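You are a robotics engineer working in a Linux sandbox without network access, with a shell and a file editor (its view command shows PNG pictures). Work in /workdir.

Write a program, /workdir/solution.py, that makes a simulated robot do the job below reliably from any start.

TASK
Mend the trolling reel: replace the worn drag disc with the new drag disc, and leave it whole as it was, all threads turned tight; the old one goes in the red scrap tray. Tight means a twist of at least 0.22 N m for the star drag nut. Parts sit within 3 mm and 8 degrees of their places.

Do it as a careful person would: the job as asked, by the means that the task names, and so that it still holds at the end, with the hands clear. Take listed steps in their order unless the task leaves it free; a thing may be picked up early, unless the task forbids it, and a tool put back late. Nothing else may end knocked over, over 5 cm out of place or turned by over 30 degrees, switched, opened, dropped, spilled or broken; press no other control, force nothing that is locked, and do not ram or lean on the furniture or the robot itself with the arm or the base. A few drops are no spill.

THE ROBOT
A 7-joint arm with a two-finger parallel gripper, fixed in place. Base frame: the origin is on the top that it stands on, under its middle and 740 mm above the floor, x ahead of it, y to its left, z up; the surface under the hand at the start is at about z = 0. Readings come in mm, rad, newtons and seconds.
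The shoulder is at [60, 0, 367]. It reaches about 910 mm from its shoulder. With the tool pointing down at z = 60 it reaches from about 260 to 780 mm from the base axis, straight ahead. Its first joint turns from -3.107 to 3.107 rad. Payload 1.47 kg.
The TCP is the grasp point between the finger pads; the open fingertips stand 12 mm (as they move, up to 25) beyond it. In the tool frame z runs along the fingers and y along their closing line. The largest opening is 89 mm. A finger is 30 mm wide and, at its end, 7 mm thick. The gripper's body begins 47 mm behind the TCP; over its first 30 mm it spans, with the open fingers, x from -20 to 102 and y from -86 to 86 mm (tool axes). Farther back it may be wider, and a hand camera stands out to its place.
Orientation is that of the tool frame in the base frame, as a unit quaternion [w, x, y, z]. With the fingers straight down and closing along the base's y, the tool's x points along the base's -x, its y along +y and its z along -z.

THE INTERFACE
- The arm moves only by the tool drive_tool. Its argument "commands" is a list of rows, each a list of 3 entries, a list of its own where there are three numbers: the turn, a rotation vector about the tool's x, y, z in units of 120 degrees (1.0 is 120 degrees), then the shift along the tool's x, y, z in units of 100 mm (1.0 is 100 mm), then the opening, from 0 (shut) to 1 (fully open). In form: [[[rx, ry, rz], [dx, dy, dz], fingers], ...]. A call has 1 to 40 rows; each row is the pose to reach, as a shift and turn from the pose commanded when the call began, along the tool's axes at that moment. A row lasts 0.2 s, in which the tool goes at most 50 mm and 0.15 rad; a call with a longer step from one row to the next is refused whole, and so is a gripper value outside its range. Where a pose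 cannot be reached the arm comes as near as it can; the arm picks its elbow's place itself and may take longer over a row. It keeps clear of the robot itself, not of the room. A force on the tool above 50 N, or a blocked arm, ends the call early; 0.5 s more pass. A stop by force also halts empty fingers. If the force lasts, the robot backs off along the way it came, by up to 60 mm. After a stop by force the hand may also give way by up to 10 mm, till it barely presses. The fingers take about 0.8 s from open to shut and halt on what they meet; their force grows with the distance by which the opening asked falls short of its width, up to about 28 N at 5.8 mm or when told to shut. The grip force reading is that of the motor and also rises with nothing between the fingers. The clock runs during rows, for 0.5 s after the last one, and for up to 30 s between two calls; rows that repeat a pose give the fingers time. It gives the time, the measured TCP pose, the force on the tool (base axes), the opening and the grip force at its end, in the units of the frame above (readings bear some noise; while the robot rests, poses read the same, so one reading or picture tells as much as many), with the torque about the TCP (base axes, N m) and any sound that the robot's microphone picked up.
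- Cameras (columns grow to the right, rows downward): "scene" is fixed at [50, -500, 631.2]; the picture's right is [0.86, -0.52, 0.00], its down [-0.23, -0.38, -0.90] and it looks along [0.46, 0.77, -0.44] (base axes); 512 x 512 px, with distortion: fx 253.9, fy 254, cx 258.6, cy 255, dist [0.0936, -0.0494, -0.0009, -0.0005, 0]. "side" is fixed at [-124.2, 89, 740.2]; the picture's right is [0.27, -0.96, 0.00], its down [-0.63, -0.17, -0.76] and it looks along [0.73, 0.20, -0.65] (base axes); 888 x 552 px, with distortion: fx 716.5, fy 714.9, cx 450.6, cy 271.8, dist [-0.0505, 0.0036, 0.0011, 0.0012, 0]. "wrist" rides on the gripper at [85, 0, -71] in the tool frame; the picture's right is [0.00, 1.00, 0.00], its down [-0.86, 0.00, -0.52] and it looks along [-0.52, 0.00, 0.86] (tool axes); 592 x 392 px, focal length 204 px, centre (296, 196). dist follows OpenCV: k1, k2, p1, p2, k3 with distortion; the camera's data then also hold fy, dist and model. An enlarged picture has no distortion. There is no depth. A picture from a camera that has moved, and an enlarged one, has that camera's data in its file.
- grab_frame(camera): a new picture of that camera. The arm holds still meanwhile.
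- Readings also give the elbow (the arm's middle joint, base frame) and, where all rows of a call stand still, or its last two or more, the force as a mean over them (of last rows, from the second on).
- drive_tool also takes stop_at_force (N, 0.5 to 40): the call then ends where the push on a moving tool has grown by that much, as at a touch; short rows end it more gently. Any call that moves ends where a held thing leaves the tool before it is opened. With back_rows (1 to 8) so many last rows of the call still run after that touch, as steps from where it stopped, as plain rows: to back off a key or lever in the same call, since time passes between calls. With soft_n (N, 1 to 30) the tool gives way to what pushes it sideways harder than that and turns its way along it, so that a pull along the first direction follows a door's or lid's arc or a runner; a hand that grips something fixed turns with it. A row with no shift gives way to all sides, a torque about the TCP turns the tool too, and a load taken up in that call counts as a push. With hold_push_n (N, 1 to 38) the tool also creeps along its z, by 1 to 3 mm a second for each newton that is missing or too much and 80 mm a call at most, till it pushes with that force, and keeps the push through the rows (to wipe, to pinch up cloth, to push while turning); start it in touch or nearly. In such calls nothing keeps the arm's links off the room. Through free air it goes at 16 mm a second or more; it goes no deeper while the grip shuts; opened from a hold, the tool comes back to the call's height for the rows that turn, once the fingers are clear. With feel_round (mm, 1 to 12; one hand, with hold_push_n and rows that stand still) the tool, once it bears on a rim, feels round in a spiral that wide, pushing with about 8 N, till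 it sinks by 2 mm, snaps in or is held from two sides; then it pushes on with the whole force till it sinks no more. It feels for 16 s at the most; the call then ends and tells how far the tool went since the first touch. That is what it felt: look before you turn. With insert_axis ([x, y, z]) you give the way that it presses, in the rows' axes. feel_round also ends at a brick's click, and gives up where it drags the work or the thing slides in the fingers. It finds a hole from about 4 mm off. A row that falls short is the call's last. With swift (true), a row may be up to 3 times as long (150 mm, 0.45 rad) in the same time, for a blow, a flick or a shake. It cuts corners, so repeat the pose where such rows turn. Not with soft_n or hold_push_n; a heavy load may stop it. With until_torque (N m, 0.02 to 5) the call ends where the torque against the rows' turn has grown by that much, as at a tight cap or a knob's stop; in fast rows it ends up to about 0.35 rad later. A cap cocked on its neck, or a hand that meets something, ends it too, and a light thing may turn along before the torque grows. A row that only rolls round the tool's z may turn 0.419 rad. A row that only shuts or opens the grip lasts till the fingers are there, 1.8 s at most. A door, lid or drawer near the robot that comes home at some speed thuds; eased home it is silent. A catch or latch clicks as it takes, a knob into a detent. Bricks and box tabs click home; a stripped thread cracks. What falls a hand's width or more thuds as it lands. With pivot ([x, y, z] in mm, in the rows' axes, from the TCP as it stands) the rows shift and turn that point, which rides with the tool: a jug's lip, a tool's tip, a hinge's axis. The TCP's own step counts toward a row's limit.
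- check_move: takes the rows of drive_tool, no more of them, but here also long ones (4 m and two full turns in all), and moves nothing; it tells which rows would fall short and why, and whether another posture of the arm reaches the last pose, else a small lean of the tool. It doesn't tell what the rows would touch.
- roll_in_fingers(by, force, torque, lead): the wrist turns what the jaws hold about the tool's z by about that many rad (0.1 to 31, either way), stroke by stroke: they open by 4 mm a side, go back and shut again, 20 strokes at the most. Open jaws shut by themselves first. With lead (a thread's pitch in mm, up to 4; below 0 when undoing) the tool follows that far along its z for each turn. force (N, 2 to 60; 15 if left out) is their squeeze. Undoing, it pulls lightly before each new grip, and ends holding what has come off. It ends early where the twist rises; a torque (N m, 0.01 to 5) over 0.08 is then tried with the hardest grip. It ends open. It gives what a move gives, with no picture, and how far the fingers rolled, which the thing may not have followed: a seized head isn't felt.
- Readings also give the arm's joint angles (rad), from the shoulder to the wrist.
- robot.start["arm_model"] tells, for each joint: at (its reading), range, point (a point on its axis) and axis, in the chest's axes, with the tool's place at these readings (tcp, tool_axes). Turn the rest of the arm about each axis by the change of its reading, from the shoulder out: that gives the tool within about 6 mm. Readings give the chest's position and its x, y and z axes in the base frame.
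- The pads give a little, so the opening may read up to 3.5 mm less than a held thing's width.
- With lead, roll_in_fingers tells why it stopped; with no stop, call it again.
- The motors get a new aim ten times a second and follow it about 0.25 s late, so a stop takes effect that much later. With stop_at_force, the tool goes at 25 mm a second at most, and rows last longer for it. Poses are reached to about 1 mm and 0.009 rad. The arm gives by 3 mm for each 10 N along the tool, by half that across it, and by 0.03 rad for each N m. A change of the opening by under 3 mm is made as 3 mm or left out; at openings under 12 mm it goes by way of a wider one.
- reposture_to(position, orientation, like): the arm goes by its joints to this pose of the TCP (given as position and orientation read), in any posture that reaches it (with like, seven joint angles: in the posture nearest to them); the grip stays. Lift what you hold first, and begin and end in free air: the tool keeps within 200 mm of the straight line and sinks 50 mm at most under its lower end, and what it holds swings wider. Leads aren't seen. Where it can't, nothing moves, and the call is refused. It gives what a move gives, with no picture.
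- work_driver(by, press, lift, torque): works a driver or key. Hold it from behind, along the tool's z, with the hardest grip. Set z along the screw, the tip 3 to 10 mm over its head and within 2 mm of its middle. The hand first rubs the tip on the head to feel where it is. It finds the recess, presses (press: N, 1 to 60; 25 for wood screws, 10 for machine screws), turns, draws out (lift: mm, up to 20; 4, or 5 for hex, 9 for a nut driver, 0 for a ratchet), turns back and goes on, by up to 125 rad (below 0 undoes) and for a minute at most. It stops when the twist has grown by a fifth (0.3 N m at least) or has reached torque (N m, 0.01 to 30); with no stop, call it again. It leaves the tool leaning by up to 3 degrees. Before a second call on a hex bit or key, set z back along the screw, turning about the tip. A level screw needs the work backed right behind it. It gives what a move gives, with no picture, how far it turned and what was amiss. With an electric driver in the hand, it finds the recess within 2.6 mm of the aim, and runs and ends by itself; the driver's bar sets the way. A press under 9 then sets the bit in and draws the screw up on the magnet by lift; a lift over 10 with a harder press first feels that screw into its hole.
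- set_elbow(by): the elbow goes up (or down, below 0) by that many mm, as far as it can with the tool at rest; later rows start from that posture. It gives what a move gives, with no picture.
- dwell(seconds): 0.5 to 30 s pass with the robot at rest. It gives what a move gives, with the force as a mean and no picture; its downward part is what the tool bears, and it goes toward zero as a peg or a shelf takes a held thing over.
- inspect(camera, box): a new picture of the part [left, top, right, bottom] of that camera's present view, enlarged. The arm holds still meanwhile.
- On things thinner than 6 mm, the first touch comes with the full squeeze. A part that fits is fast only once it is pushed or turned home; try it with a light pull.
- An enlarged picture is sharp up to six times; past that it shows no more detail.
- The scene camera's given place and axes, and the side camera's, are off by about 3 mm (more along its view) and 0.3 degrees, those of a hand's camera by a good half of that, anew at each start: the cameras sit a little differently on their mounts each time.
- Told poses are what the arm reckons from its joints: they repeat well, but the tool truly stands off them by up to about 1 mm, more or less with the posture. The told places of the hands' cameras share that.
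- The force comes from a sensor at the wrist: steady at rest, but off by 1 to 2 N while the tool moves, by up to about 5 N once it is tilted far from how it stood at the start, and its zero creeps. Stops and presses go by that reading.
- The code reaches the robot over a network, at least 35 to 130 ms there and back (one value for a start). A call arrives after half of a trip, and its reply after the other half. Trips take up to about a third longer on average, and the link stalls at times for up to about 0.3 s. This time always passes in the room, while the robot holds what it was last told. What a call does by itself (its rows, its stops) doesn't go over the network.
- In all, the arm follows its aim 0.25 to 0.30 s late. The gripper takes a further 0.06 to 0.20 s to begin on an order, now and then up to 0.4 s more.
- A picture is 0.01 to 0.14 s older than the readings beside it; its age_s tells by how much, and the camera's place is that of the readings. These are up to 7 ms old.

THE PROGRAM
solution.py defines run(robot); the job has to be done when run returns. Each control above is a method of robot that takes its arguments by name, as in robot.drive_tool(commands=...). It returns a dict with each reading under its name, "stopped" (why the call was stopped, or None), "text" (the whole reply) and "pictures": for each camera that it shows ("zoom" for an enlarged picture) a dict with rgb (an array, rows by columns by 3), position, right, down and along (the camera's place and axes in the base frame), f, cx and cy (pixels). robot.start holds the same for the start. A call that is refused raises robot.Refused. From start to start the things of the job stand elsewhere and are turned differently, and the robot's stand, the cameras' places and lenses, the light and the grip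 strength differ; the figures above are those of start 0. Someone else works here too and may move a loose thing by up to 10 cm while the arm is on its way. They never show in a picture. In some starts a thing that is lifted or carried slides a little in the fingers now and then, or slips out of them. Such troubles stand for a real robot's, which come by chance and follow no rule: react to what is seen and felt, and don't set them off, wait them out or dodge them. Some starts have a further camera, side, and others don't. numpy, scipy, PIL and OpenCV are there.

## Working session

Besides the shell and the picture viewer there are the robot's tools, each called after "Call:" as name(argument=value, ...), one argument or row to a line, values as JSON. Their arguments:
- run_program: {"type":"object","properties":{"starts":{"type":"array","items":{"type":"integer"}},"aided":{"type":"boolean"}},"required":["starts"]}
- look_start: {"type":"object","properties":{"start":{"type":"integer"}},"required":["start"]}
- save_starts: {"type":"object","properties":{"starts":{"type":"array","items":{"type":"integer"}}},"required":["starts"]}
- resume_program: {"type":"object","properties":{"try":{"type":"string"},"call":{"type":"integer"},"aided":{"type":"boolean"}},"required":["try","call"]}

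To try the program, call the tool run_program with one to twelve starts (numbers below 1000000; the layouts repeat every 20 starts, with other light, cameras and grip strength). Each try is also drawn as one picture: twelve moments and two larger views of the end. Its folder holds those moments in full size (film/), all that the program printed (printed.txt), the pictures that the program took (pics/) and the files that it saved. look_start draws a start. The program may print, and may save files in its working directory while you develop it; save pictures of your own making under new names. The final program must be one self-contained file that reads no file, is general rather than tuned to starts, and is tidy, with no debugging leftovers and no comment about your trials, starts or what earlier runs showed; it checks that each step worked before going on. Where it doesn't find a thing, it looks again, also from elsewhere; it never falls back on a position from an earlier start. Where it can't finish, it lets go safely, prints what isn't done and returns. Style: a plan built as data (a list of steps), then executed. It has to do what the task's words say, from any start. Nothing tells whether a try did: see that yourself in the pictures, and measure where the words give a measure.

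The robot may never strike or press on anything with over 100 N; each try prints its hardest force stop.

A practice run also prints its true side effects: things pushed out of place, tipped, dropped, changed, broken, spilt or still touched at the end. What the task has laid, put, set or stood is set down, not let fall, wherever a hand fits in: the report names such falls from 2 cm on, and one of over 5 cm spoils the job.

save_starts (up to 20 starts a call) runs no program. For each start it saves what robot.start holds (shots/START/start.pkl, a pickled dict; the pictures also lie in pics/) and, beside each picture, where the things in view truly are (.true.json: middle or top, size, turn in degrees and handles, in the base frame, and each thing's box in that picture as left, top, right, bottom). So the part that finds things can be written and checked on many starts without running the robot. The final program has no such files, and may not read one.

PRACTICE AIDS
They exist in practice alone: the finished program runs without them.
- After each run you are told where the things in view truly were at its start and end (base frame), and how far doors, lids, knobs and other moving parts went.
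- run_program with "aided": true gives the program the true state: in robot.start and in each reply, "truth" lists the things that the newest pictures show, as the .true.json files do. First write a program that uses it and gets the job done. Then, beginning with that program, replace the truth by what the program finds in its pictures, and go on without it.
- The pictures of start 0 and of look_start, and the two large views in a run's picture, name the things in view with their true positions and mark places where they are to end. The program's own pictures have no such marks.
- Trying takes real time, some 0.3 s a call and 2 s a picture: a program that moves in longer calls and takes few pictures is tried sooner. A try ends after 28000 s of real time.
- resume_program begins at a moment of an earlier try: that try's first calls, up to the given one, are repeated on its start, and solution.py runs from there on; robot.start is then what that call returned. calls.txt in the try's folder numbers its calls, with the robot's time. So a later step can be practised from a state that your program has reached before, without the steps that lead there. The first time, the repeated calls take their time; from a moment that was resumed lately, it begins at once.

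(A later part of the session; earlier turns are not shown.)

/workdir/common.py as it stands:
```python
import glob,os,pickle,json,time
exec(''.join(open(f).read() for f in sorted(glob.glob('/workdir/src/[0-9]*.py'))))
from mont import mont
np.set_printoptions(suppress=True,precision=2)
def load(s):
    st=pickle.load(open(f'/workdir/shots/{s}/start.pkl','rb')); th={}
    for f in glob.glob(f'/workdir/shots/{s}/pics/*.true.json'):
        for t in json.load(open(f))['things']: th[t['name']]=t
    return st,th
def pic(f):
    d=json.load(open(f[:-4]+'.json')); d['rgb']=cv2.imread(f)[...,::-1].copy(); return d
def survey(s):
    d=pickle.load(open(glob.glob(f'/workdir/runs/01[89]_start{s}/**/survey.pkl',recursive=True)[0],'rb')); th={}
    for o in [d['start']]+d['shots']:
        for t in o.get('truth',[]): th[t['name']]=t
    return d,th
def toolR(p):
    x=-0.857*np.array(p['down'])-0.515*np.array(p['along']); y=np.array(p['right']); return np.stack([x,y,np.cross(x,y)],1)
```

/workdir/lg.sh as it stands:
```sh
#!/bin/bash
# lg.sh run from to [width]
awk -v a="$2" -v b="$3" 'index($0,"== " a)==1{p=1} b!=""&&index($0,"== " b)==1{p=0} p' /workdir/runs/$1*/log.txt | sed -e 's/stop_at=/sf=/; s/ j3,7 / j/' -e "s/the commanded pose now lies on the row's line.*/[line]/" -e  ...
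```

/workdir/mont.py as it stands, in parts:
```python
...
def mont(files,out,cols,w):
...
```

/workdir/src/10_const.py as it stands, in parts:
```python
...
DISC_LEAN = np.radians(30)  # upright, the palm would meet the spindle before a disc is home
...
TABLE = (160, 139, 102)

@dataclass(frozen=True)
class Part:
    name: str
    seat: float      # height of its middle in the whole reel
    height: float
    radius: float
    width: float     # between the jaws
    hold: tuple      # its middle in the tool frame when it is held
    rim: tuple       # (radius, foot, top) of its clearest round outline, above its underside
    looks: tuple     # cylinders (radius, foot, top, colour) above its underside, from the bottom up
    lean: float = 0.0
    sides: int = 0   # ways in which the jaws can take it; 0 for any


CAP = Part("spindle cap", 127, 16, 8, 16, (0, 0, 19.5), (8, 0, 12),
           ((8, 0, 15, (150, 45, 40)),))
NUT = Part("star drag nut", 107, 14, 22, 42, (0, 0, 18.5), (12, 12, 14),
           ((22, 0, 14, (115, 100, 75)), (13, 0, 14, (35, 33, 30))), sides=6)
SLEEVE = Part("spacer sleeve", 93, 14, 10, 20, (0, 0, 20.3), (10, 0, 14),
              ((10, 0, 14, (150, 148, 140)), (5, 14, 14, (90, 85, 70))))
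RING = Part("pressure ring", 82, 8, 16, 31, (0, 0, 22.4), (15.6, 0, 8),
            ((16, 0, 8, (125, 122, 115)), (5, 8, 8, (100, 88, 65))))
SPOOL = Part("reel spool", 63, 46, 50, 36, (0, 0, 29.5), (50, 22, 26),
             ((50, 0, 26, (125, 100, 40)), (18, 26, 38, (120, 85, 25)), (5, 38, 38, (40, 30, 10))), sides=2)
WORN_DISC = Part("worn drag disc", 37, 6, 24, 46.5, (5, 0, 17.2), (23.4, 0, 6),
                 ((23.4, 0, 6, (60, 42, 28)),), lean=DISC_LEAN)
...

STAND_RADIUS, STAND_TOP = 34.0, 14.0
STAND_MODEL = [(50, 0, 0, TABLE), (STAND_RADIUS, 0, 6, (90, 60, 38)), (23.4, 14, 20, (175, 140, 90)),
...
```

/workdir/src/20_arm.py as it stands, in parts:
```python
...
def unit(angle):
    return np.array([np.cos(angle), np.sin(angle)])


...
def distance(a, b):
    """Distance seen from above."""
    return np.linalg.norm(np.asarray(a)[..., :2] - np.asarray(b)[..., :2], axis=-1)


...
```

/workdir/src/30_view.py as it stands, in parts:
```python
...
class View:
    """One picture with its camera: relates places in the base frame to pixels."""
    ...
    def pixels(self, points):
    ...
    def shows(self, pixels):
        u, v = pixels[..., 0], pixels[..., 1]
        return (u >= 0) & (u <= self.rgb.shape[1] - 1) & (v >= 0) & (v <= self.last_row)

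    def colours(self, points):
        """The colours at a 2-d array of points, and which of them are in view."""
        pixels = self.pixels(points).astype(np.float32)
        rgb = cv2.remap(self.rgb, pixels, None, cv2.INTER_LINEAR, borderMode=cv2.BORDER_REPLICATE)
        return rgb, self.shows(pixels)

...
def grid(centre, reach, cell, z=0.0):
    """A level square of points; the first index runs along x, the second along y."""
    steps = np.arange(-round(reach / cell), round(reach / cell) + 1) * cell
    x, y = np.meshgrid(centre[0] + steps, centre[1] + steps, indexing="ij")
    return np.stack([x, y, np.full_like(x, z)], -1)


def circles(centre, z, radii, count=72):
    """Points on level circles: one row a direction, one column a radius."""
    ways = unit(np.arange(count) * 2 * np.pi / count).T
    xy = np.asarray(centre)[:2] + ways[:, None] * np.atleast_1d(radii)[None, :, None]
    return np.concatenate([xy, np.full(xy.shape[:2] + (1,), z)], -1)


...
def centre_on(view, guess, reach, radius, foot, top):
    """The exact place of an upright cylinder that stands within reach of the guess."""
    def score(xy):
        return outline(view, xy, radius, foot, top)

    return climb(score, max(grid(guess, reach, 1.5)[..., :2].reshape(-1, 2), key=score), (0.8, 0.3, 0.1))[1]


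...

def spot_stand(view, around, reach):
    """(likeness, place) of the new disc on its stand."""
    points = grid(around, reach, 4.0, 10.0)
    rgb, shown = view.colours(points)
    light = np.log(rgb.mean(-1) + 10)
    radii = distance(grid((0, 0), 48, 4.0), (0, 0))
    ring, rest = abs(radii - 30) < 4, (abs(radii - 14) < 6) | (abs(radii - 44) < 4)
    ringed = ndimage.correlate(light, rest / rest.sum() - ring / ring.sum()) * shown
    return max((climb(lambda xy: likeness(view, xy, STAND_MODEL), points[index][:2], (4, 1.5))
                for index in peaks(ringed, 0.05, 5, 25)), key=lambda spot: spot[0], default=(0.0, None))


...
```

```bash
cd /workdir && ./lg.sh 020_start0 "fit the spool" "fit the pressure" 260; echo; ./lg.sh 020_start10 "fit the spool" "fit the pressure" 260
```

```text
== fit the spool
 159 drive7  t311 p[507.3,84.4,164.9] F[-0.3,0.5,-0.5] Tz-0.01 w88.8 j0.4 0.1
 160 grab_ camera=wrist | new  [380,285,37] y-31 t0; spool [556,94,23] y11 t0; ring [396,78,4] y13 t0; sleeve [451,125,7] y18 t0; nut [318,111,7] y84 t0; cap [213,333,8] y63 t0; stand [502,216,12] y-30 t0; tray [692,269,11] y-23 t0
   FOUND reel spool [555.5  95.5] foot 0.0 turn 11
   HEADING 11 (bearing 11)
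 161 drive7  t313 p[555.7,95.6,80.8] F[-0.6,0.3,-0.1] Tz0.00 w49.9 j0.3 0.2
 162 drive9 sf=5 t316 p[555.0,95.5,52.5] F[-0.2,0.3,-0.4] Tz0.00 w49.9 j0.3 0.3
 163 drive1  t317 p[555.1,95.5,52.6] F[0.0,0.1,0.2] Tz-0.02 w36.1 j0.3 0.3
 164 drive3 sf=10 t318 p[555.0,95.9,67.8] F[-0.1,0.1,-2.4] Tz0.00 w36.1 j0.3 0.3
 165 drive15  t320 p[554.4,95.6,193.5] F[-0.4,-0.4,-0.4] Tz0.00 w0.0 j0.4 0.1 | stopped in row 4: the held thing left the tool; [meas]
!! TROUBLE the reel spool slipped out of the fingers
 166 grab_ camera=wrist | new  [380,285,37] y-31 t0; spool [554,99,23] y1 t0; ring [396,78,4] y13 t0; sleeve [451,125,7] y18 t0; nut [318,111,7] y84 t0; cap [213,333,8] y63 t0; stand [502,216,12] y-30 t0; tray [692,269,11] y-23 t0
 167 grab_ camera=scene | new  [380,285,37] y-31 t0; spool [554,99,23] y1 t0; ring [396,78,4] y13 t0; sleeve [451,125,7] y18 t0; nut [318,111,7] y84 t0; cap [213,333,8] y63 t0; worn [694,274,7] y68 t0; stand [502,216,12] y-30 t0; tray [692,269,11] y-23 t0
 168 drive1  t321 p[554.2,96.0,193.7] F[-0.6,0.2,0.0] Tz-0.01 w14.0 j0.4 0.1
 169 drive3  t322 p[505.3,86.4,164.9] F[-0.2,-0.1,-0.4] Tz0.00 w88.3 j0.4 0.1
 170 grab_ camera=wrist | new  [380,285,37] y-31 t0; spool [554,99,23] y1 t0; ring [396,78,4] y13 t0; sleeve [451,125,7] y18 t0; nut [318,111,7] y84 t0; cap [213,333,8] y63 t0; worn [694,274,7] y68 t0; stand [502,216,12] y-30 t0; tray [692,269,11] y-23 t0
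   FOUND reel spool [554.   99.8] foot 0.0 turn 1
   HEADING 1 (bearing 11)
 171 drive7  t325 p[554.0,100.1,80.1] F[-0.1,0.0,-0.2] Tz0.00 w49.7 j0.3 0.4
 172 drive9 sf=5 t327 p[553.8,100.5,52.6] F[-0.2,0.2,-0.3] Tz-0.01 w49.7 j0.3 0.4
 173 drive1  t328 p[553.7,100.3,52.6] F[-0.4,0.0,-0.3] Tz-0.01 w36.1 j0.2 0.4
 174 drive3 sf=10 t330 p[553.3,99.8,67.4] F[-0.1,0.4,-2.0] Tz-0.01 w36.1 j0.3 0.4
 175 drive15  t333 p[379.8,285.7,192.3] F[-0.2,0.5,-1.8] Tz-0.01 w36.1 j0.6 0.8
 176 drive27 sf=4 t338 p[379.9,285.2,102.8] F[-1.0,-1.2,-1.7] Tz-0.01 w36.1 j0.5 1.0 | stopped in row 21: the force on the tool changed by as much as was asked; [line]
 177 drive1  t339 p[379.8,285.5,102.1] F[-1.8,-2.4,-0.8] Tz-0.01 w36.1 j0.5 1.0
 178 drive3 hold_pu=6 feel_ro=4 t348 p[379.5,284.5,92.7] F[0.3,1.2,-2.4] Tz0.00 w36.1 j0.5 1.0 | the tool went since the first touch: [-0.3,-0.9,-0.1] / stopped in row 3: it sank and bears again,or is held from two sides; [meas]
 179 drive1  t349 p[379.8,284.5,93.0] F[-0.5,0.7,-2.1] Tz0.00 w36.1 j0.5 1.0
 180 drive1 sf=10 t349 p[379.7,284.5,94.1] F[-0.3,0.6,-1.7] Tz0.00 w36.1 j0.5 1.0
 181 drive6 sf=4 t351 p[379.8,284.4,92.8] F[-0.2,0.2,-1.8] Tz0.00 w36.1 j0.5 1.0 | stopped in row 4: the force on the tool changed by as much as was asked; [line]
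 182 drive1  t352 p[379.7,284.4,92.7] F[-0.3,0.2,-1.5] Tz0.00 w36.1 j0.5 1.0
 183 drive1  t353 p[379.7,284.5,92.7] F[-0.3,0.1,-0.2] Tz0.00 w49.7 j0.5 1.0
 184 drive3  t354 p[379.3,284.6,164.7] F[-0.2,0.6,-0.2] Tz0.00 w49.7 j0.6 0.8
 185 grab_ camera=wrist | new  [380,285,37] y-31 t0; spool [380,285,63] y0 t0; ring [396,78,4] y13 t0; sleeve [451,125,7] y18 t0; nut [318,111,7] y84 t0; cap [213,333,8] y63 t0; worn [694,274,7] y68 t0; stand [502,216,12] y-30 t0; tray [692,269,11] y-23 t0

== fit the spool
 154 drive13  t300 p[96.0,328.3,165.0] F[-0.2,0.3,-0.4] Tz-0.01 w88.8 j-0.1 0.0
 155 grab_ camera=wrist | new  [285,570,37] y14 t0; spool [101,379,23] y-96 t0; ring [101,546,4] y-94 t0; sleeve [214,409,7] y-81 t0; nut [109,634,7] y26 t0; cap [142,475,8] y-100 t0; worn [409,227,7] y105 t0; stand [312,344,12] y-107 t0; tray [403,227,11] y-9
   FOUND reel spool [100.9 378.3] foot 0.0 turn 83
   HEADING 83 (bearing 84)
 156 drive7  t302 p[101.5,377.8,80.5] F[0.0,0.2,-0.1] Tz0.01 w49.9 j-0.1 -0.0
 157 drive9 sf=5 t304 p[101.1,378.6,52.5] F[0.1,0.2,-0.2] Tz0.01 w49.9 j-0.0 -0.0
 158 drive1  t306 p[101.0,378.6,52.5] F[0.2,0.1,-0.1] Tz0.00 w36.0 j-0.0 -0.0
 159 drive3 sf=10 t307 p[101.0,378.1,67.8] F[-0.1,0.2,-0.3] Tz-0.01 w30.4 j-0.1 -0.0
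 160 drive15  t308 p[101.2,377.9,69.8] F[-0.1,0.1,0.1] Tz0.00 w6.0 j-0.1 -0.0 | stopped in row 1: the held thing left the tool; [meas]
!! TROUBLE the reel spool slipped out of the fingers
 161 grab_ camera=wrist | new  [285,570,37] y14 t0; spool [102,378,23] y-102 t0; ring [101,546,4] y-94 t0; sleeve [214,409,7] y-81 t0; nut [109,634,7] y26 t0; cap [142,475,8] y-100 t0; worn [409,227,7] y105 t0; stand [312,344,12] y-107 t0; tray [403,227,11] y-
 162 grab_ camera=scene | new  [285,570,37] y14 t0; spool [102,378,23] y-102 t0; ring [101,546,4] y-94 t0; sleeve [214,409,7] y-81 t0; nut [109,634,7] y26 t0; cap [142,475,8] y-100 t0; worn [409,227,7] y105 t0; stand [312,344,12] y-107 t0; tray [403,227,11] y-
 163 drive1  t309 p[101.3,377.7,69.9] F[-0.1,0.1,-0.1] Tz0.00 w19.9 j-0.1 -0.0
 164 drive20 sf=15 t314 p[100.8,378.0,165.4] F[-0.1,0.2,-0.1] Tz0.00 w19.9 j-0.1 0.0
 165 drive3  t315 p[95.7,328.4,165.0] F[0.1,0.3,0.0] Tz0.02 w88.8 j-0.0 0.0
 166 grab_ camera=wrist | new  [285,570,37] y14 t0; spool [102,378,23] y-102 t0; ring [101,546,4] y-94 t0; sleeve [214,409,7] y-81 t0; nut [109,634,7] y26 t0; cap [142,475,8] y-100 t0; worn [409,227,7] y105 t0; stand [312,344,12] y-107 t0; tray [403,227,11] y-
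   FOUND reel spool [101.7 378.3] foot 0.0 turn 79
   HEADING 79 (bearing 84)
 167 drive7  t317 p[101.8,378.6,80.6] F[0.1,0.4,-0.1] Tz0.00 w49.6 j-0.1 0.0
 168 drive9 sf=5 t319 p[101.9,378.1,52.1] F[0.1,0.2,-0.2] Tz0.00 w49.6 j-0.0 0.0
 169 drive1  t321 p[101.9,378.4,52.2] F[0.2,0.4,0.3] Tz0.01 w36.0 j-0.0 0.0
 170 drive3 sf=10 t322 p[101.7,378.4,67.9] F[0.0,0.0,-2.0] Tz0.00 w36.0 j-0.0 0.0
 171 drive15  t326 p[284.9,570.6,192.1] F[0.0,0.2,-1.6] Tz0.01 w36.0 j-0.1 -0.4
 172 drive27 sf=4 t332 p[284.7,570.4,92.3] F[0.0,0.0,-1.8] Tz0.01 w36.0 j-0.1 -0.5 | stopped in row 26: the force on the tool changed by as much as was asked; [line]
 173 drive1  t333 p[284.8,570.6,92.2] F[0.1,0.0,-0.8] Tz0.01 w36.0 j-0.1 -0.5
 174 drive1  t334 p[284.8,570.6,92.3] F[0.0,-0.1,0.0] Tz0.01 w49.6 j-0.1 -0.5
 175 drive3  t335 p[284.8,571.1,165.7] F[-0.1,0.2,-0.1] Tz0.02 w49.6 j-0.1 -0.4
 176 grab_ camera=wrist | new  [285,570,37] y14 t0; spool [285,570,63] y-90 t0; ring [101,546,4] y-94 t0; sleeve [214,409,7] y-81 t0; nut [109,634,7] y26 t0; cap [142,475,8] y-100 t0; worn [409,227,7] y105 t0; stand [312,344,12] y-107 t0; tray [403,227,11] y-9
```

```bash
cd /workdir && ./lg.sh 020_start5 "screw the nut" "" 200 | awk 'NR>=88 && NR<=125'; echo; ./lg.sh 020_start19 "screw the nut" "" 200 | grep -n -A22 "Tz-0.[12]" | head -50
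```

```text
 282 drive1  t581 p[380.9,283.4,125.7] F[-0.1,-0.1,-0.8] Tz-0.01 w56.0 j-0.8 1.3
 283 drive1  t583 p[381.0,283.4,125.8] F[-0.1,-0.4,-0.7] Tz0.04 w42.8 j-0.8 1.3
 284 drive1  t584 p[380.9,283.4,125.8] F[0.0,-0.2,-0.6] Tz-0.02 w56.0 j-0.8 1.3
 285 drive9  t586 p[380.5,283.6,125.9] F[-0.2,-0.1,-0.3] Tz0.00 w56.0 j-0.2 -1.6
 286 drive1  t588 p[381.3,283.0,125.9] F[2.4,2.0,-0.8] Tz0.05 w42.8 j-0.2 -1.6
 287 drive28 until_t=0.4 t591 p[381.1,282.9,125.7] F[-1.1,-0.9,-0.8] Tz-0.28 w42.4 j-0.3 -1.5 | stopped in row 6: the torque grew by the amount asked; [meas]
 288 drive1  t592 p[381.2,283.0,125.7] F[-0.1,0.1,-0.5] Tz-0.01 w56.0 j-0.3 -1.5
 289 drive1  t594 p[381.1,282.9,125.7] F[2.4,1.9,-0.5] Tz0.01 w42.4 j-0.3 -1.5
 290 drive28 until_t=0.4 t595 p[381.0,283.0,125.6] F[-3.3,-2.2,2.8] Tz-0.30 w42.4 j-0.3 -1.4 | stopped in row 3: the torque grew by the amount asked; [meas]
 291 drive1  t596 p[381.1,283.0,125.6] F[-0.1,0.2,-0.5] Tz0.00 w56.0 j-0.3 -1.4
 292 drive1  t598 p[381.0,283.0,125.6] F[2.2,1.8,-0.5] Tz0.00 w42.4 j-0.3 -1.4
 293 drive28 until_t=0.4 t599 p[380.9,283.0,125.4] F[-1.0,-0.8,-1.0] Tz-0.29 w42.4 j-0.3 -1.4 | stopped in row 3: the torque grew by the amount asked; [meas]
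!! TROUBLE the nut does not come tight
 294 grab_ camera=wrist | new  [380,285,37] y33 t0; spool [380,285,63] y1 t0; ring [380,285,82] y0 t0; sleeve [380,285,93] y0 t0; nut [380,285,107] y114 t0; cap [333,117,8] y23 t0; worn [562,130,7] y-
 295 grab_ camera=scene | new  [380,285,37] y33 t0; spool [380,285,63] y1 t0; ring [380,285,82] y0 t0; sleeve [380,285,93] y0 t0; nut [380,285,107] y114 t0; cap [333,117,8] y23 t0; worn [562,130,7] y-
 296 drive1  t601 p[381.0,283.1,125.3] F[-0.5,0.0,-0.8] Tz0.01 w56.0 j-0.3 -1.4
 297 drive8 sf=15 t603 p[381.0,282.6,165.6] F[-0.1,0.0,-1.0] Tz0.01 w56.0 j-0.3 -1.4
   HEADING -4 (bearing 42)
 298 drive18  t607 p[379.6,285.1,165.0] F[0.1,0.2,-0.6] Tz0.01 w56.0 j-0.5 0.7
 299 drive11 sf=5 t610 p[380.0,284.2,125.4] F[-0.2,-0.3,-0.5] Tz0.01 w56.0 j-0.4 0.6
 300 drive1  t612 p[380.1,284.8,125.6] F[-0.4,0.8,-0.5] Tz0.05 w42.8 j-0.4 0.6
 301 drive9 sf=10 t613 p[380.1,284.8,125.6] F[-0.6,1.0,0.2] Tz-0.03 w42.8 j-0.4 0.6 | stopped in row 2: the force on the tool changed by as much as was asked; [line]
 302 drive1  t614 p[380.1,284.8,125.5] F[-1.2,0.1,0.5] Tz-0.26 w42.4 j-0.4 0.6
!! TROUBLE the star drag nut sticks
 303 grab_ camera=wrist | new  [380,285,37] y33 t0; spool [380,285,63] y1 t0; ring [380,285,82] y0 t0; sleeve [380,285,93] y0 t0; nut [380,285,107] y115 t0; cap [333,117,8] y23 t0; worn [562,130,7] y-
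 304 grab_ camera=scene | new  [380,285,37] y33 t0; spool [380,285,63] y1 t0; ring [380,285,82] y0 t0; sleeve [380,285,93] y0 t0; nut [380,285,107] y115 t0; cap [333,117,8] y23 t0; worn [562,130,7] y-
 305 drive1  t615 p[380.1,284.8,125.5] F[-0.1,0.0,-0.6] Tz0.00 w56.0 j-0.4 0.6
 306 drive8 sf=15 t617 p[380.2,284.7,164.7] F[-0.5,0.1,-0.7] Tz0.01 w56.0 j-0.5 0.7
   HEADING -4 (bearing 42)
 307 drive2  t618 p[380.3,284.6,164.7] F[-0.4,0.1,-0.6] Tz0.00 w56.0 j-0.5 0.7
 308 drive11 sf=5 t621 p[380.3,284.3,126.2] F[-0.4,-0.2,-0.5] Tz0.00 w56.0 j-0.4 0.6
 309 drive1  t623 p[380.3,284.6,126.0] F[-1.4,0.0,1.0] Tz-0.20 w42.4 j-0.4 0.6
 310 drive9 sf=10 t624 p[380.3,284.5,126.0] F[0.1,1.3,-0.5] Tz0.12 w42.4 j-0.4 0.6 | stopped in row 2: the force on the tool changed by as much as was asked; [line]
 311 drive1  t624 p[380.3,284.6,125.9] F[-1.3,0.0,0.6] Tz-0.21 w42.4 j-0.4 0.6
!! TROUBLE the star drag nut sticks
 312 grab_ camera=wrist | new  [380,285,37] y33 t0; spool [380,285,63] y1 t0; ring [380,285,82] y0 t0; sleeve [380,285,93] y0 t0; nut [380,285,107] y115 t0; cap [333,117,8] y23 t0; worn [562,130,7] y-
 313 grab_ camera=scene | new  [380,285,37] y33 t0; spool [380,285,63] y1 t0; ring [380,285,82] y0 t0; sleeve [380,285,93] y0 t0; nut [380,285,107] y115 t0; cap [333,117,8] y23 t0; worn [562,130,7] y-
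 314 drive1  t626 p[380.3,284.6,126.0] F[-0.1,0.0,-0.7] Tz0.00 w56.0 j-0.4 0.6

95: 285 drive9 until_t=0.15 t577 p[280.5,237.0,120.5] F[0.7,2.5,0.5] Tz-0.15 w41.9 j0.6 -0.5 | stopped in row 4: the torque grew by the amount asked; [meas]
96- 286 drive1  t578 p[280.7,237.1,120.5] F[-0.3,0.1,0.6] Tz0.01 w55.4 j0.6 -0.5
97- 287 drive1  t580 p[280.6,237.2,120.6] F[-0.1,0.3,0.7] Tz-0.04 w41.9 j0.6 -0.5
98- 288 drive1  t581 p[280.6,237.2,120.6] F[-0.3,0.3,0.7] Tz0.01 w55.4 j0.6 -0.5
99- 289 drive4  t583 p[280.3,237.1,120.5] F[-0.3,0.1,0.6] Tz0.02 w55.4 j0.6 -1.5
100- 290 drive1  t585 p[279.4,235.8,120.3] F[-2.9,-3.3,4.4] Tz-0.05 w41.9 j0.6 -1.5
101: 291 drive28 until_t=0.4 t590 p[279.6,236.0,120.2] F[-0.7,0.0,0.9] Tz-0.11 w41.9 j0.6 -1.2 | stopped in row 12: the torque grew by the amount asked; [meas]
102- 292 drive1  t592 p[279.7,236.1,120.1] F[-0.1,0.1,0.7] Tz0.02 w55.4 j0.6 -1.2
103- 293 drive1  t594 p[279.6,236.0,120.2] F[2.5,2.6,0.8] Tz0.10 w41.9 j0.6 -1.2
104: 294 drive28 until_t=0.4 t595 p[279.7,236.0,120.2] F[0.4,1.6,0.9] Tz-0.26 w41.9 j0.6 -1.1 | stopped in row 3: the torque grew by the amount asked; [meas]
105- 295 drive1  t596 p[279.6,236.0,120.1] F[-0.3,0.2,0.9] Tz0.01 w55.4 j0.6 -1.1
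106- 296 drive1  t598 p[279.7,236.0,120.2] F[0.5,1.1,1.2] Tz0.26 w41.9 j0.6 -1.2
107: 297 drive28 until_t=0.4 t599 p[279.7,236.0,120.2] F[-3.2,-1.5,7.3] Tz-0.26 w41.9 j0.6 -1.1 | stopped in row 3: the torque grew by the amount asked; [meas]
108-!! TROUBLE the nut does not come tight
109- 298 grab_ camera=wrist | new  [280,235,37] y-15 t0; spool [280,235,63] y0 t0; ring [280,235,82] y0 t0; sleeve [280,235,93] y-1 t0; nut [280,235,107] y56 t0; cap [329,67,8] y14 t0; worn [645,211,7] y9
110- 299 grab_ camera=scene | new  [280,235,37] y-15 t0; spool [280,235,63] y0 t0; ring [280,235,82] y0 t0; sleeve [280,235,93] y-1 t0; nut [280,235,107] y56 t0; cap [329,67,8] y14 t0; worn [645,211,7] y9
111- 300 drive1  t601 p[279.7,236.1,120.1] F[-0.4,0.1,0.7] Tz0.01 w55.4 j0.6 -1.1
112- 301 drive9 sf=15 t604 p[279.5,236.0,164.3] F[-0.1,0.3,0.7] Tz0.01 w55.4 j0.6 -1.3
113-   HEADING -4 (bearing 47)
114- 302 drive18  t608 p[280.0,235.2,164.9] F[-0.1,0.2,1.0] Tz0.01 w55.4 j0.9 0.6
115- 303 drive11 sf=5 t610 p[279.9,235.3,125.2] F[-0.2,0.2,0.6] Tz0.01 w55.4 j1.0 0.8
116- 304 drive1  t612 p[280.0,235.1,125.3] F[2.2,2.1,0.7] Tz0.32 w41.9 j1.0 0.8
117- 305 drive9 sf=10 t613 p[280.0,235.1,125.2] F[0.0,1.3,2.2] Tz0.05 w41.9 j1.0 0.8 | stopped in row 2: the force on the tool changed by as much as was asked; [line]
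118- 306 drive1  t614 p[280.0,235.1,125.1] F[-2.5,-2.3,4.5] Tz-0.32 w41.9 j1.0 0.8
119-!! TROUBLE the star drag nut sticks
120- 307 grab_ camera=wrist | new  [280,235,37] y-15 t0; spool [280,235,63] y0 t0; ring [280,235,82] y0 t0; sleeve [280,235,93] y-1 t0; nut [280,235,107] y56 t0; cap [329,67,8] y14 t0; worn [645,211,7] y9
121- 308 grab_ camera=scene | new  [280,235,37] y-15 t0; spool [280,235,63] y0 t0; ring [280,235,82] y0 t0; sleeve [280,235,93] y-1 t0; nut [280,235,107] y56 t0; cap [329,67,8] y14 t0; worn [645,211,7] y9
122- 309 drive1  t616 p[279.9,235.1,125.0] F[-0.3,0.1,0.9] Tz0.01 w55.4 j1.0 0.8
123- 310 drive8 sf=15 t618 p[279.3,235.3,165.2] F[-0.4,0.0,0.5] Tz0.02 w56.1 j0.9 0.6
124-   HEADING -4 (bearing 47)
125- 311 drive2  t619 p[279.4,235.3,165.1] F[-0.3,-0.1,0.6] Tz0.02 w56.1 j0.9 0.6
126- 312 drive11 sf=5 t622 p[279.8,235.6,126.4] F[-0.4,0.1,0.9] Tz0.02 w55.4 j1.0 0.8
127- 313 drive1  t624 p[279.6,235.2,125.5] F[0.3,-1.5,0.7] Tz0.27 w41.9 j1.0 0.8
128- 314 drive9 sf=10 t625 p[279.5,235.1,125.4] F[-0.7,0.5,2.6] Tz0.12 w41.9 j1.0 0.8 | stopped in row 2: the force on the tool changed by as much as was asked; [line]
129- 315 drive1  t626 p[279.5,235.2,125.4] F[-0.8,-1.5,0.7] Tz-0.06 w41.9 j1.0 0.8
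```

```bash
cd /workdir && for s in 0 3 5 6 10 19; do echo "--- $s"; cat runs/020_start$s/printed.txt | head -12; done; ls runs/020_start0 runs/020_start0/pics | head -80
```

```text
--- 0
fit the spool: the reel spool slipped out of the fingers
screw the nut tight: the fingers shut on 0 mm, not on the star drag nut
screw the nut tight: the fingers shut on 0 mm, not on the star drag nut
screw the nut tight: the fingers shut on 0 mm, not on the star drag nut
screw the nut tight: the fingers met something above the star drag nut
Not done: screw the nut tight; push on the cap; move the hand clear
--- 3
screw the nut tight: the star drag nut does not go down the spindle
screw the nut tight: the star drag nut does not go down the spindle
screw the nut tight: the star drag nut does not go down the spindle
screw the nut tight: the star drag nut does not go down the spindle
Not done: screw the nut tight; push on the cap; move the hand clear
--- 5
screw the nut tight: the star drag nut does not go down the spindle
screw the nut tight: the nut does not come tight
screw the nut tight: the star drag nut sticks
screw the nut tight: the star drag nut sticks
Not done: screw the nut tight; push on the cap; move the hand clear
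--- 6
screw the nut tight: the star drag nut does not go down the spindle
screw the nut tight: the star drag nut does not go down the spindle
screw the nut tight: the star drag nut does not go down the spindle
screw the nut tight: the star drag nut does not go down the spindle
Not done: screw the nut tight; push on the cap; move the hand clear
--- 10
fit the spool: the reel spool slipped out of the fingers
screw the nut tight: the star drag nut does not go down the spindle
screw the nut tight: the star drag nut does not go down the spindle
screw the nut tight: the star drag nut does not go down the spindle
screw the nut tight: the star drag nut does not go down the spindle
Not done: screw the nut tight; push on the cap; move the hand clear
--- 19
screw the nut tight: the star drag nut does not go down the spindle
screw the nut tight: the nut does not come tight
screw the nut tight: the star drag nut sticks
screw the nut tight: the star drag nut sticks
Not done: screw the nut tight; push on the cap; move the hand clear
runs/020_start0:
calls.txt
film
film.png
log.txt
pics
printed.txt
solution.py
truth_004.json
truth_006.json
truth_008.json
truth_009.json
truth_010.json
truth_012.json
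truth_014.json
truth_016.json
truth_027.json
truth_096.json
truth_106.json
truth_116.json
truth_126.json
truth_133.json
truth_139.json
truth_141.json
truth_158.json
truth_160.json
truth_166.json
truth_167.json
truth_170.json
truth_185.json
truth_187.json
truth_202.json
truth_204.json
truth_219.json
truth_221.json
truth_225.json
truth_226.json
truth_230.json
truth_234.json
truth_235.json
truth_239.json
truth_243.json
truth_244.json
truth_248.json
truth_251.json
truth_252.json
truth_255.json

runs/020_start0/pics:
000_scene.json
000_scene.png
000_side.json
000_side.png
000_wrist.json
000_wrist.png
005_wrist.json
005_wrist.png
008_wrist.json
008_wrist.png
011_wrist.json
011_wrist.png
012_scene.json
012_scene.png
013_side.json
013_side.png
015_wrist.json
015_wrist.png
018_wrist.json
018_wrist.png
020_wrist.json
020_wrist.png
034_wrist.json
034_wrist.png
121_wrist.json
121_wrist.png
133_wrist.json
133_wrist.png
144_wrist.json
144_wrist.png
156_wrist.json
```

```bash
cd /workdir && cat mont.py; for s in 0 3 5 6 10 19; do echo "--- $s"; grep -B1 FOUND runs/020_start$s/log.txt | python3 -c "
import sys,re
L=[l for l in sys.stdin if l.strip()!='--']
key={'new drag disc':'new ','reel spool':'spool','pressure ring':'ring','spacer sleeve':'sleeve','star drag nut':'nut','spindle cap':'cap'}
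for a,b in zip(L[::2],L[1::2]):
    n=re.search(r'FOUND (.*?) \[(.*?)\]',b); k=key[n.group(1)]
    t=re.search(k+r' \[(.*?)\] y(\S+) t(\d+)',a)
    print(a.split()[0],k,n.group(2),b.split()[-1],'truth',t.groups() if t else None)
" | head -7; done; head -c 900 runs/020_start0/truth_160.json; sed -n 1,8p runs/020_start0/calls.txt
```

```text
import sys,cv2,numpy as np
def mont(files,out,cols,w):
    ims=[]
    for f in files:
        im=cv2.imread(f) if isinstance(f,str) else f
        h=int(im.shape[0]*w/im.shape[1]); ims.append(cv2.resize(im,(w,h),interpolation=cv2.INTER_AREA if w<im.shape[1] else cv2.INTER_CUBIC))
    H=max(i.shape[0] for i in ims)
    rows=(len(ims)+cols-1)//cols
    M=np.zeros((rows*H,cols*w,3),np.uint8)
    for k,i in enumerate(ims):
        M[k//cols*H:k//cols*H+i.shape[0],k%cols*w:k%cols*w+w]=i
        cv2.putText(M,str(k),(k%cols*w+3,k//cols*H+16),0,0.55,(0,255,255),2)
    cv2.imwrite(out,M)
if __name__=='__main__':
    mont(sys.argv[4:],sys.argv[1],int(sys.argv[2]),int(sys.argv[3]))
--- 0
141 new  501.  217.3 0 truth ('502,216,17', '-30', '0')
160 spool 555.5  95.5 11 truth ('556,94,23', '11', '0')
170 spool 554.   99.8 1 truth ('554,99,23', '1', '0')
187 ring 395.7  78.5 13 truth ('396,78,4', '13', '0')
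204 sleeve 450.6 126.5 18 truth ('451,125,7', '18', '0')
221 nut 308.7 107.8 -9 truth ('318,111,7', '84', '0')
230 nut 310.  121.8 12 truth ('372,97,7', '86', '0')
--- 3
141 new   229.6 -494.9 0 truth ('230,-495,17', '-106', '0')
155 spool   36.2 -410.  -93 truth ('36,-410,23', '-93', '0')
167 ring  331.8 -514.5 -62 truth ('332,-515,4', '-62', '0')
179 sleeve  108.4 -330.1 -82 truth ('109,-331,7', '-81', '0')
191 nut  312.1 -153.8 -21 truth ('325,-146,7', '2', '0')
--- 5
141 new  557.5 306.8 0 truth ('558,307,17', '-8', '0')
155 spool 116.2 415.1 82 truth ('116,414,23', '82', '0')
171 ring 379.3  60.4 11 truth ('380,61,4', '11', '0')
183 sleeve 435.  116.7 17 truth ('436,117,7', '17', '0')
200 nut 186.7 328.  8 truth ('196,326,7', '158', '0')
--- 6
141 new  184.1 627.4 0 truth ('184,627,17', '58', '0')
155 spool 334.4 353.6 52 truth ('334,354,23', '52', '0')
167 ring 277.9 449.8 64 truth ('278,450,4', '64', '0')
179 sleeve 229.9 385.  66 truth ('230,385,7', '66', '0')
195 nut 168.7 339.  -15 truth ('166,330,7', '133', '0')
--- 10
141 new  312.1 344.  0 truth ('312,344,17', '-107', '0')
155 spool 100.9 378.3 83 truth ('101,379,23', '-96', '0')
166 spool 101.7 378.3 79 truth ('102,378,23', '-102', '0')
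178 ring 101.5 546.3 86 truth ('101,546,4', '-94', '0')
190 sleeve 213.8 409.4 100 truth ('214,409,7', '-81', '0')
202 nut 108.6 643.1 -5 truth ('109,634,7', '26', '0')
--- 19
141 new  424.1 168.3 0 truth ('425,168,17', '36', '0')
155 spool 529.   84.7 10 truth ('528,83,23', '10', '0')
172 ring 335.9  -4.4 -1 truth ('337,-5,4', '-1', '0')
184 sleeve 503.4 226.9 27 truth ('504,227,7', '28', '0')
196 nut 399.1  57.2 -22 truth ('408,59,7', '70', '0')
[{"name": "new drag disc", "centre": [380.0, 285.0, 37.0], "size": [48.0, 46.0, 6.0], "yaw": -31.0, "tilt": 0, "foot_top_z": [34.0, 40.0]}, {"name": "reel spool", "centre": [556.0, 94.0, 23.0], "size": [100.0, 100.0, 46.0], "yaw": 11.0, "tilt": 0, "foot_top_z": [0.0, 46.0]}, {"name": "pressure ring", "centre": [396.0, 78.0, 4.0], "size": [32.0, 30.0, 8.0], "yaw": 13.0, "tilt": 0, "foot_top_z": [0.0, 8.0]}, {"name": "spacer sleeve", "centre": [451.0, 125.0, 7.0], "size": [20.0, 20.0, 14.0], "yaw": 18.0, "tilt": 0, "foot_top_z": [0.0, 14.0]}, {"name": "star drag nut", "centre": [318.0, 111.0, 7.0], "size": [44.0, 42.0, 14.0], "yaw": 84.0, "tilt": 0, "foot_top_z": [0.0, 14.0]}, {"name": "spindle cap", "centre": [213.0, 333.0, 8.0], "size": [16.0, 16.0, 16.0], "yaw": 63.0, "tilt": 0, "foot_top_z": [0.0, 16.0]}, {"name": "red scrap tray inside", "top": [692.0, 269.0, 4.0], "size": [94.0, 74.01 4.7 s drive_tool
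2 8.9 s drive_tool
3 9.9 s drive_tool
4 10.0 s grab_frame
5 14.3 s drive_tool
6 14.3 s grab_frame
7 22.0 s drive_tool
8 22.1 s grab_frame
```

```bash
cd /workdir && cat > rp.py <<'EOF'
# run pictures with their truth
from common import *
import re
def runpics(run):
    """[(call, camera, file, truth, note)]"""
    files=sorted(glob.glob(f'{run}/pics/*.png')); files=[f for f in files if not os.path.basename(f).startswith('000')]
    log=open(f'{run}/log.txt').read().split('\n')
    calls=[(i,l) for i,l in enumerate(log) if re.match(r'\s*\d+ (grab_|inspe)',l)]
    out=[]; step=None
    for (i,l),f in zip(calls,files):
        n=int(l.split()[0]); tf=f'{run}/truth_{n:03d}.json'
        tr={t['name']:t for t in json.load(open(tf))} if os.path.exists(tf) else {}
        out.append((n,os.path.basename(f)[4:-4],f,tr,log[i+1] if i+1<len(log) else ''))
    assert len(calls)==len(files),(len(calls),len(files))
    return out
def shift_of(run):
    m=re.search(r'shift \[(.*?)\]',open(f'{run}/log.txt').read()); return np.array([float(x) for x in m.group(1).split()])
def viewof(run,f):
    p=pic(f); return View(p,hand=True,shift=toolR(p)@shift_of(run))
EOF
python3 - <<'EOF'
from rp import *
ims=[]
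for s in (0,3,5,6,10,19):
    run=f'runs/020_start{s}'
    P=[p for p in runpics(run) if 'FOUND star' in p[4]][0]
    v=viewof(run,P[2])
    for n in ('star drag nut',):
        c=P[3][n]['centre']; u=v.pixels(np.array(c)).astype(int)
        ims.append(cv2.imread(P[2])[max(u[1]-40,0):u[1]+40,u[0]-40:u[0]+40])
for key,n in (('FOUND spacer','spacer sleeve'),('FOUND pressure','pressure ring')):
  for s in (0,3,5,6,10,19):
    run=f'runs/020_start{s}'
    P=[p for p in runpics(run) if key in p[4]][0]
    v=viewof(run,P[2])
    c=P[3][n]['centre']; u=v.pixels(np.array(c)).astype(int)
    ims.append(cv2.imread(P[2])[max(u[1]-40,0):u[1]+40,u[0]-40:u[0]+40])
mont(ims,'v/m.png',6,200)
print(P[2])
EOF
```

```text
runs/020_start19/pics/208_wrist.png
```

View /workdir/v/m.png

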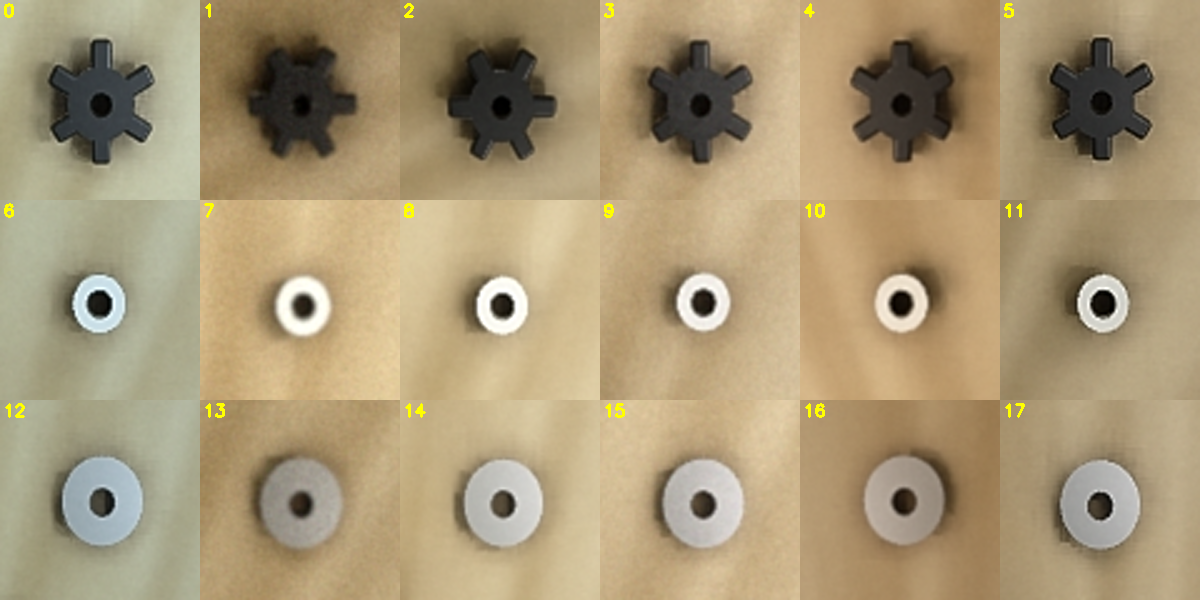

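```bash
cd /workdir && python3 - <<'EOF'
from rp import *
spec={'star drag nut':[(2,14),(9,14)],'spacer sleeve':[(2,14),(7.5,14)],'pressure ring':[(2,8),(10,8)],'reel spool':[(2,38),(12,38),(28,26),(46,26)],'spindle cap':[(2,16),(6,14)],'new drag disc':[(2,6),(14,6)],'worn drag disc':[(2,6),(14,6)]}
acc={}
for s in (0,3,5,6,10,19):
    run=f'runs/020_start{s}'
    for n_,cam,f,tr,note in runpics(run):
        if cam!='wrist': continue
        v=viewof(run,f)
        for n,sp in spec.items():
            if n not in tr or tr[n]['foot_top_z'][0]>15 or tr[n]['tilt']>3: continue
            c=np.array(tr[n]['centre']); foot=tr[n]['foot_top_z'][0]
            if distance(c,v.origin)>110 or v.origin[2]>300: continue
            t,sh=v.colours(circles(c,0,[75]))
            if sh.mean()<0.5: continue
            tab=np.median(t[sh],axis=0)
            for r,z in sp:
                col,sh=v.colours(circles(c,foot+z,[r]))
                if sh.all(): acc.setdefault((n,r),[]).append(np.median(col[:,0],axis=0)/tab*np.array(TABLE))
for k,a in acc.items(): print(k,len(a),np.median(a,0).round(),np.std(a,0).round())
ims=[]
for s in (0,3,5,6,10,19):
    run=f'runs/020_start{s}'
    P=[p for p in runpics(run) if 'FOUND reel' in p[4]][0]; ims.append(P[2])
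mont(ims[:4],'v/m.png',2,592)
EOF
```

```text
('spindle cap', 2) 16 [154.  44.  36.] [ 9. 11. 11.]
('spindle cap', 6) 16 [140.  57.  42.] [ 8. 10.  9.]
('star drag nut', 2) 20 [5. 4. 2.] [3. 2. 2.]
('star drag nut', 9) 20 [46. 45. 41.] [14. 12. 11.]
('spacer sleeve', 2) 18 [33. 27. 19.] [20. 19. 18.]
('spacer sleeve', 7.5) 16 [196. 193. 182.] [ 8.  9. 11.]
('new drag disc', 2) 9 [116.  81.  51.] [3. 3. 5.]
('new drag disc', 14) 8 [175. 144.  92.] [4. 3. 3.]
('pressure ring', 2) 14 [50. 42. 29.] [11.  9.  7.]
('pressure ring', 10) 14 [146. 143. 133.] [11. 10. 10.]
('reel spool', 2) 15 [28. 19.  4.] [9. 7. 4.]
('reel spool', 12) 15 [144. 114.  52.] [22. 20. 13.]
('reel spool', 28) 15 [138. 108.  48.] [17. 15. 10.]
('reel spool', 46) 15 [138. 109.  50.] [23. 21. 13.]
('worn drag disc', 2) 6 [71. 39. 33.] [11. 12. 13.]
('worn drag disc', 14) 6 [88. 80. 71.] [19. 20. 20.]
```

View /workdir/v/m.png

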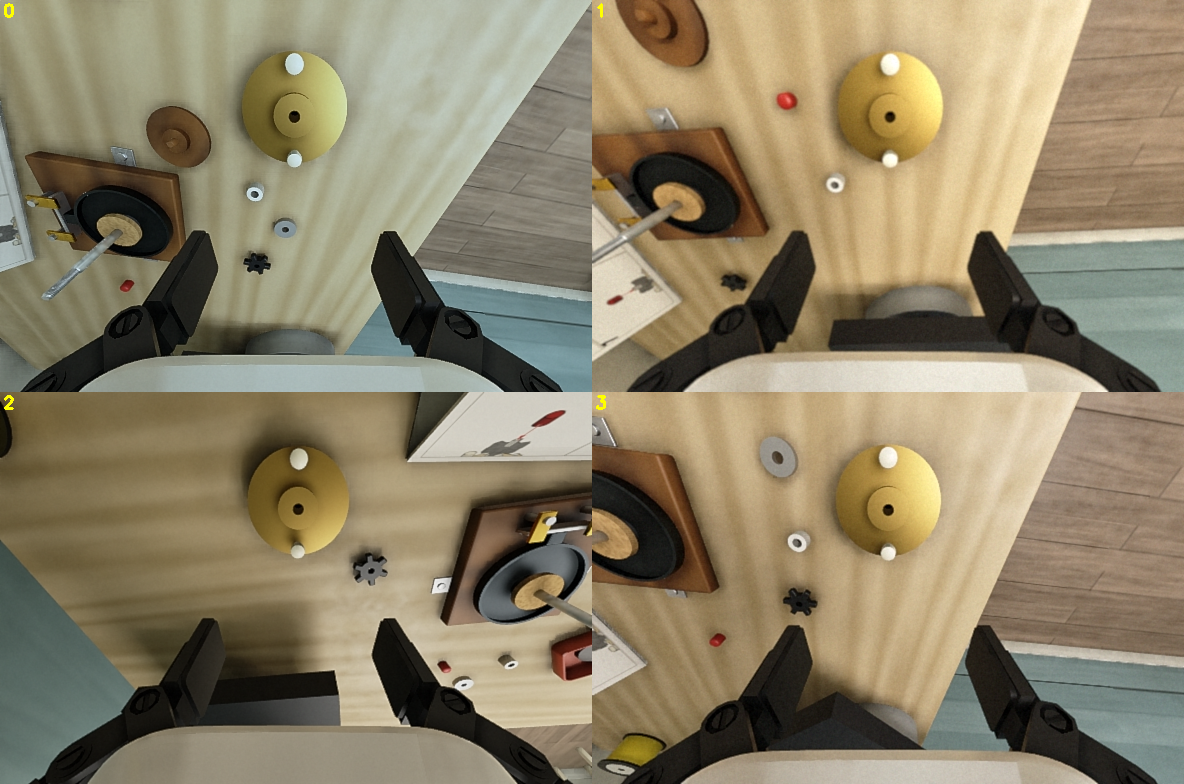

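```bash
cd /workdir && python3 - <<'EOF'
import re
s=open('src/10_const.py').read()
a=s.index('@dataclass(frozen=True)'); b=s.index('STAND_RADIUS')
s=s[:a]+'''@dataclass(frozen=True)
class Part:
    name: str
    seat: float      # height of its middle in the whole reel
    height: float
    radius: float
    width: float     # between the jaws
    hold: tuple      # its middle in the tool frame when it is held
    face: float      # height of its largest upper face above its underside
    looks: tuple     # from above: circles (radius, colour), from the outside in
    lean: float = 0.0
    sides: int = 0   # ways in which the jaws can take it; 0 for any


CAP = Part("spindle cap", 127, 16, 8, 16, (0, 0, 19.5), 13, ((8, (150, 45, 37)),))
NUT = Part("star drag nut", 107, 14, 22, 42, (0, 0, 18.5), 14, ((14, (46, 45, 41)), (4, (12, 11, 9))), sides=6)
SLEEVE = Part("spacer sleeve", 93, 14, 10, 20, (0, 0, 20.3), 14, ((10, (196, 193, 182)), (4.8, (35, 30, 20))))
RING = Part("pressure ring", 82, 8, 16, 31, (0, 0, 22.4), 8, ((15.6, (146, 143, 133)), (4.8, (50, 42, 29))))
SPOOL = Part("reel spool", 63, 46, 50, 36, (0, 0, 29.5), 26, ((50, (140, 110, 45)),), sides=2)
WORN_DISC = Part("worn drag disc", 37, 6, 24, 46.5, (5, 0, 17.2), 6, ((23.4, (80, 70, 60)), (4.8, (60, 45, 30))),
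                 lean=DISC_LEAN)
NEW_DISC = Part("new drag disc", 37, 6, 24, 46.5, (5.8, 0, 18.6), 6, ((23.4, (175, 144, 92)), (4.8, (100, 70, 45))),
                lean=DISC_LEAN)

'''+s[b:]
open('src/10_const.py','w').write(s)
s=open('src/30_view.py').read()
a=s.index('def spot_stand')
s=s[:a]+'''def shades(rgb):
    """Brightness and colour, in a form in which a cast or a change of exposure is a mere offset."""
    logs = np.log(np.asarray(rgb, np.float32) + 15)
    light = logs.mean(-1, keepdims=True)
    return np.concatenate([0.6 * light, logs - light], -1)


def top_view(part, turn, cell, ground):
    """What the part looks like from above, on a ground of this colour."""
    points = grid((0, 0), part.radius + 7, cell)[..., :2]
    radii = distance(points, (0, 0))
    drawn = np.full(radii.shape + (3,), ground, np.float32)
    if part is NUT:
        across = np.abs(points @ unit(turn + np.pi / 2 + np.arange(3) * np.pi / 3)).min(-1)
        drawn[(across < 3.5) & (radii < part.radius)] = part.looks[0][1]
    for radius, colour in part.looks:
        drawn[radii < radius] = colour
    return shades(ndimage.gaussian_filter(drawn, (0.8 / cell, 0.8 / cell, 0)))


def spot_part(view, part, around, reach, foot, ground=TABLE, cell=1.0):
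    """(likeness up to 1, place) of what looks most like the part, standing within reach of a place."""
    margin = round((part.radius + 7) / cell)
    points = grid(around, reach + margin * cell, cell, foot + part.face)
    rgb, shown = view.colours(points)
    seen, size = shades(rgb), (2 * margin + 1,) * 2
    inner = (slice(margin, -margin),) * 2
    power = (cv2.blur(seen ** 2, size) - cv2.blur(seen, size) ** 2).sum(-1)[inner]
    in_view = cv2.blur(shown.astype(np.float32), size)[inner] > 0.85
    scores = []
    for turn in np.radians(np.arange(0, 60, 10)) if part is NUT else [0.0]:
        drawn = top_view(part, turn, cell, ground)
        common = cv2.matchTemplate(seen, drawn, cv2.TM_CCOEFF) / np.prod(size)
        scores.append(2 * common / (power + drawn.var((0, 1)).sum()) * in_view)
    score = np.max(scores, axis=0)
    best = np.unravel_index(np.argmax(score), score.shape)
    return float(score[best]), points[inner][best][:2]


'''+s[a:]
open('src/30_view.py','w').write(s)
EOF
cat > t7.py <<'EOF'
from rp import *
import sys
runs=sorted(sum((glob.glob(f'runs/{a}*') for a in sys.argv[1:]),[]))
acc={}
for run in runs:
    for n_,cam,f,tr,note in runpics(run):
        if cam!='wrist' or n_<20: continue
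        v=viewof(run,f)
        for p in (CAP,NUT,SLEEVE,RING,SPOOL,NEW_DISC):
            t=tr.get(p.name)
            if not t: continue
            c=np.array(t['centre']); foot=t['foot_top_z'][0]
            ontable=foot<(15 if p is NEW_DISC else 1) and t['tilt']<3
            g=(116,81,51) if p is NEW_DISC else TABLE
            f0=14 if p is NEW_DISC else 0
            if ontable and v.shows(v.pixels(circles(c,foot+p.face,[p.radius+7]))).all() and distance(c,v.origin)<170 and v.origin[2]<300:
                sc,xy=spot_part(v,p,c+0.3,6,foot,g,0.5)
                e=xy-c[:2]; r=p.looks[0][0]
                e2=centre_on(v,xy,1.5,r,foot+(22 if p is SPOOL else 0),foot+p.face)-c[:2]
                acc.setdefault(p.name,[[],[],[]])[0].append((sc,distance(c,v.origin),np.linalg.norm(e),np.linalg.norm(e2)))
            if not ontable or distance(c,v.origin)>330:
                sc,xy=spot_part(v,p,v.origin,170,f0,g)
                acc.setdefault(p.name,[[],[],[]])[1].append((sc,run[-7:],n_,xy.round(),[k for k,u in tr.items() if 'centre' in u and distance(u['centre'],xy)<25]))
for k,(a,b,_) in acc.items():
    a=np.array(a); near=a[a[:,1]<45]; far=a[a[:,1]>=45]
    print(k,'near n%d min %.2f err %.2f/%.2f rim %.2f/%.2f'%(len(near),near[:,0].min(),near[:,2].mean(),near[:,2].max(),near[:,3].mean(),near[:,3].max()) if len(near) else '', 'far n%d'%len(far),np.sort(far[:,0])[:4],'err',far[:,2].max().round(1) if len(far) else '')
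    for x in sorted(b,key=lambda x:-x[0])[:3]: print('     false %.2f'%x[0],*x[1:])
EOF
time python3 t7.py 020
```

```text
spindle cap near n2 min 0.91 err 1.43/1.48 rim 1.17/1.20 far n30 [0.48 0.49 0.55 0.71] err 6.6
     false 0.52 start10 139 [432. 275.] []
     false 0.50 start10 133 [433. 177.] []
     false 0.49 start19 139 [694. 231.] []
star drag nut near n8 min 0.81 err 1.63/1.93 rim 1.74/3.42 far n13 [0.52 0.6  0.65 0.71] err 8.5
     false 0.52 _start3 116 [ 259. -504.] []
     false 0.50 start10 133 [343. 338.] []
     false 0.44 start19 298 [ 77. 164.] []
spacer sleeve near n7 min 0.81 err 0.78/1.32 rim 0.91/1.57 far n24 [0.69 0.7  0.71 0.75] err 3.3
     false 0.70 _start3 116 [ 333. -517.] ['pressure ring']
     false 0.58 _start5 126 [115. 405.] ['reel spool']
     false 0.56 _start5 155 [115. 409.] ['reel spool']
pressure ring near n6 min 0.78 err 0.62/0.99 rim 0.69/1.17 far n9 [0.56 0.76 0.82 0.83] err 1.3
     false 0.64 _start3 179 [ 109. -330.] ['spacer sleeve']
     false 0.63 _start6 179 [230. 385.] ['spacer sleeve']
     false 0.61 _start5 106 [435. 116.] ['spacer sleeve']
reel spool near n8 min 0.58 err 6.11/7.36 rim 2.40/8.24 far n8 [-0.07  0.39  0.53  0.65] err 8.5
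     false 0.40 _start5 217 [437. 454.] []
     false 0.40 _start5 303 [435. 452.] []
     false 0.40 _start5 312 [435. 451.] []
new drag disc near n6 min 0.40 err 0.60/1.48 rim 0.69/1.64 far n5 [0.33 0.43 0.47 0.51] err 5.2
     false 0.45 start19 194 [379. 218.] []
     false 0.45 start19 182 [379. 218.] []
     false 0.45 start19 320 [379. 217.] []
real	0m29.764s
user	0m28.754s
sys	0m1.607s
```

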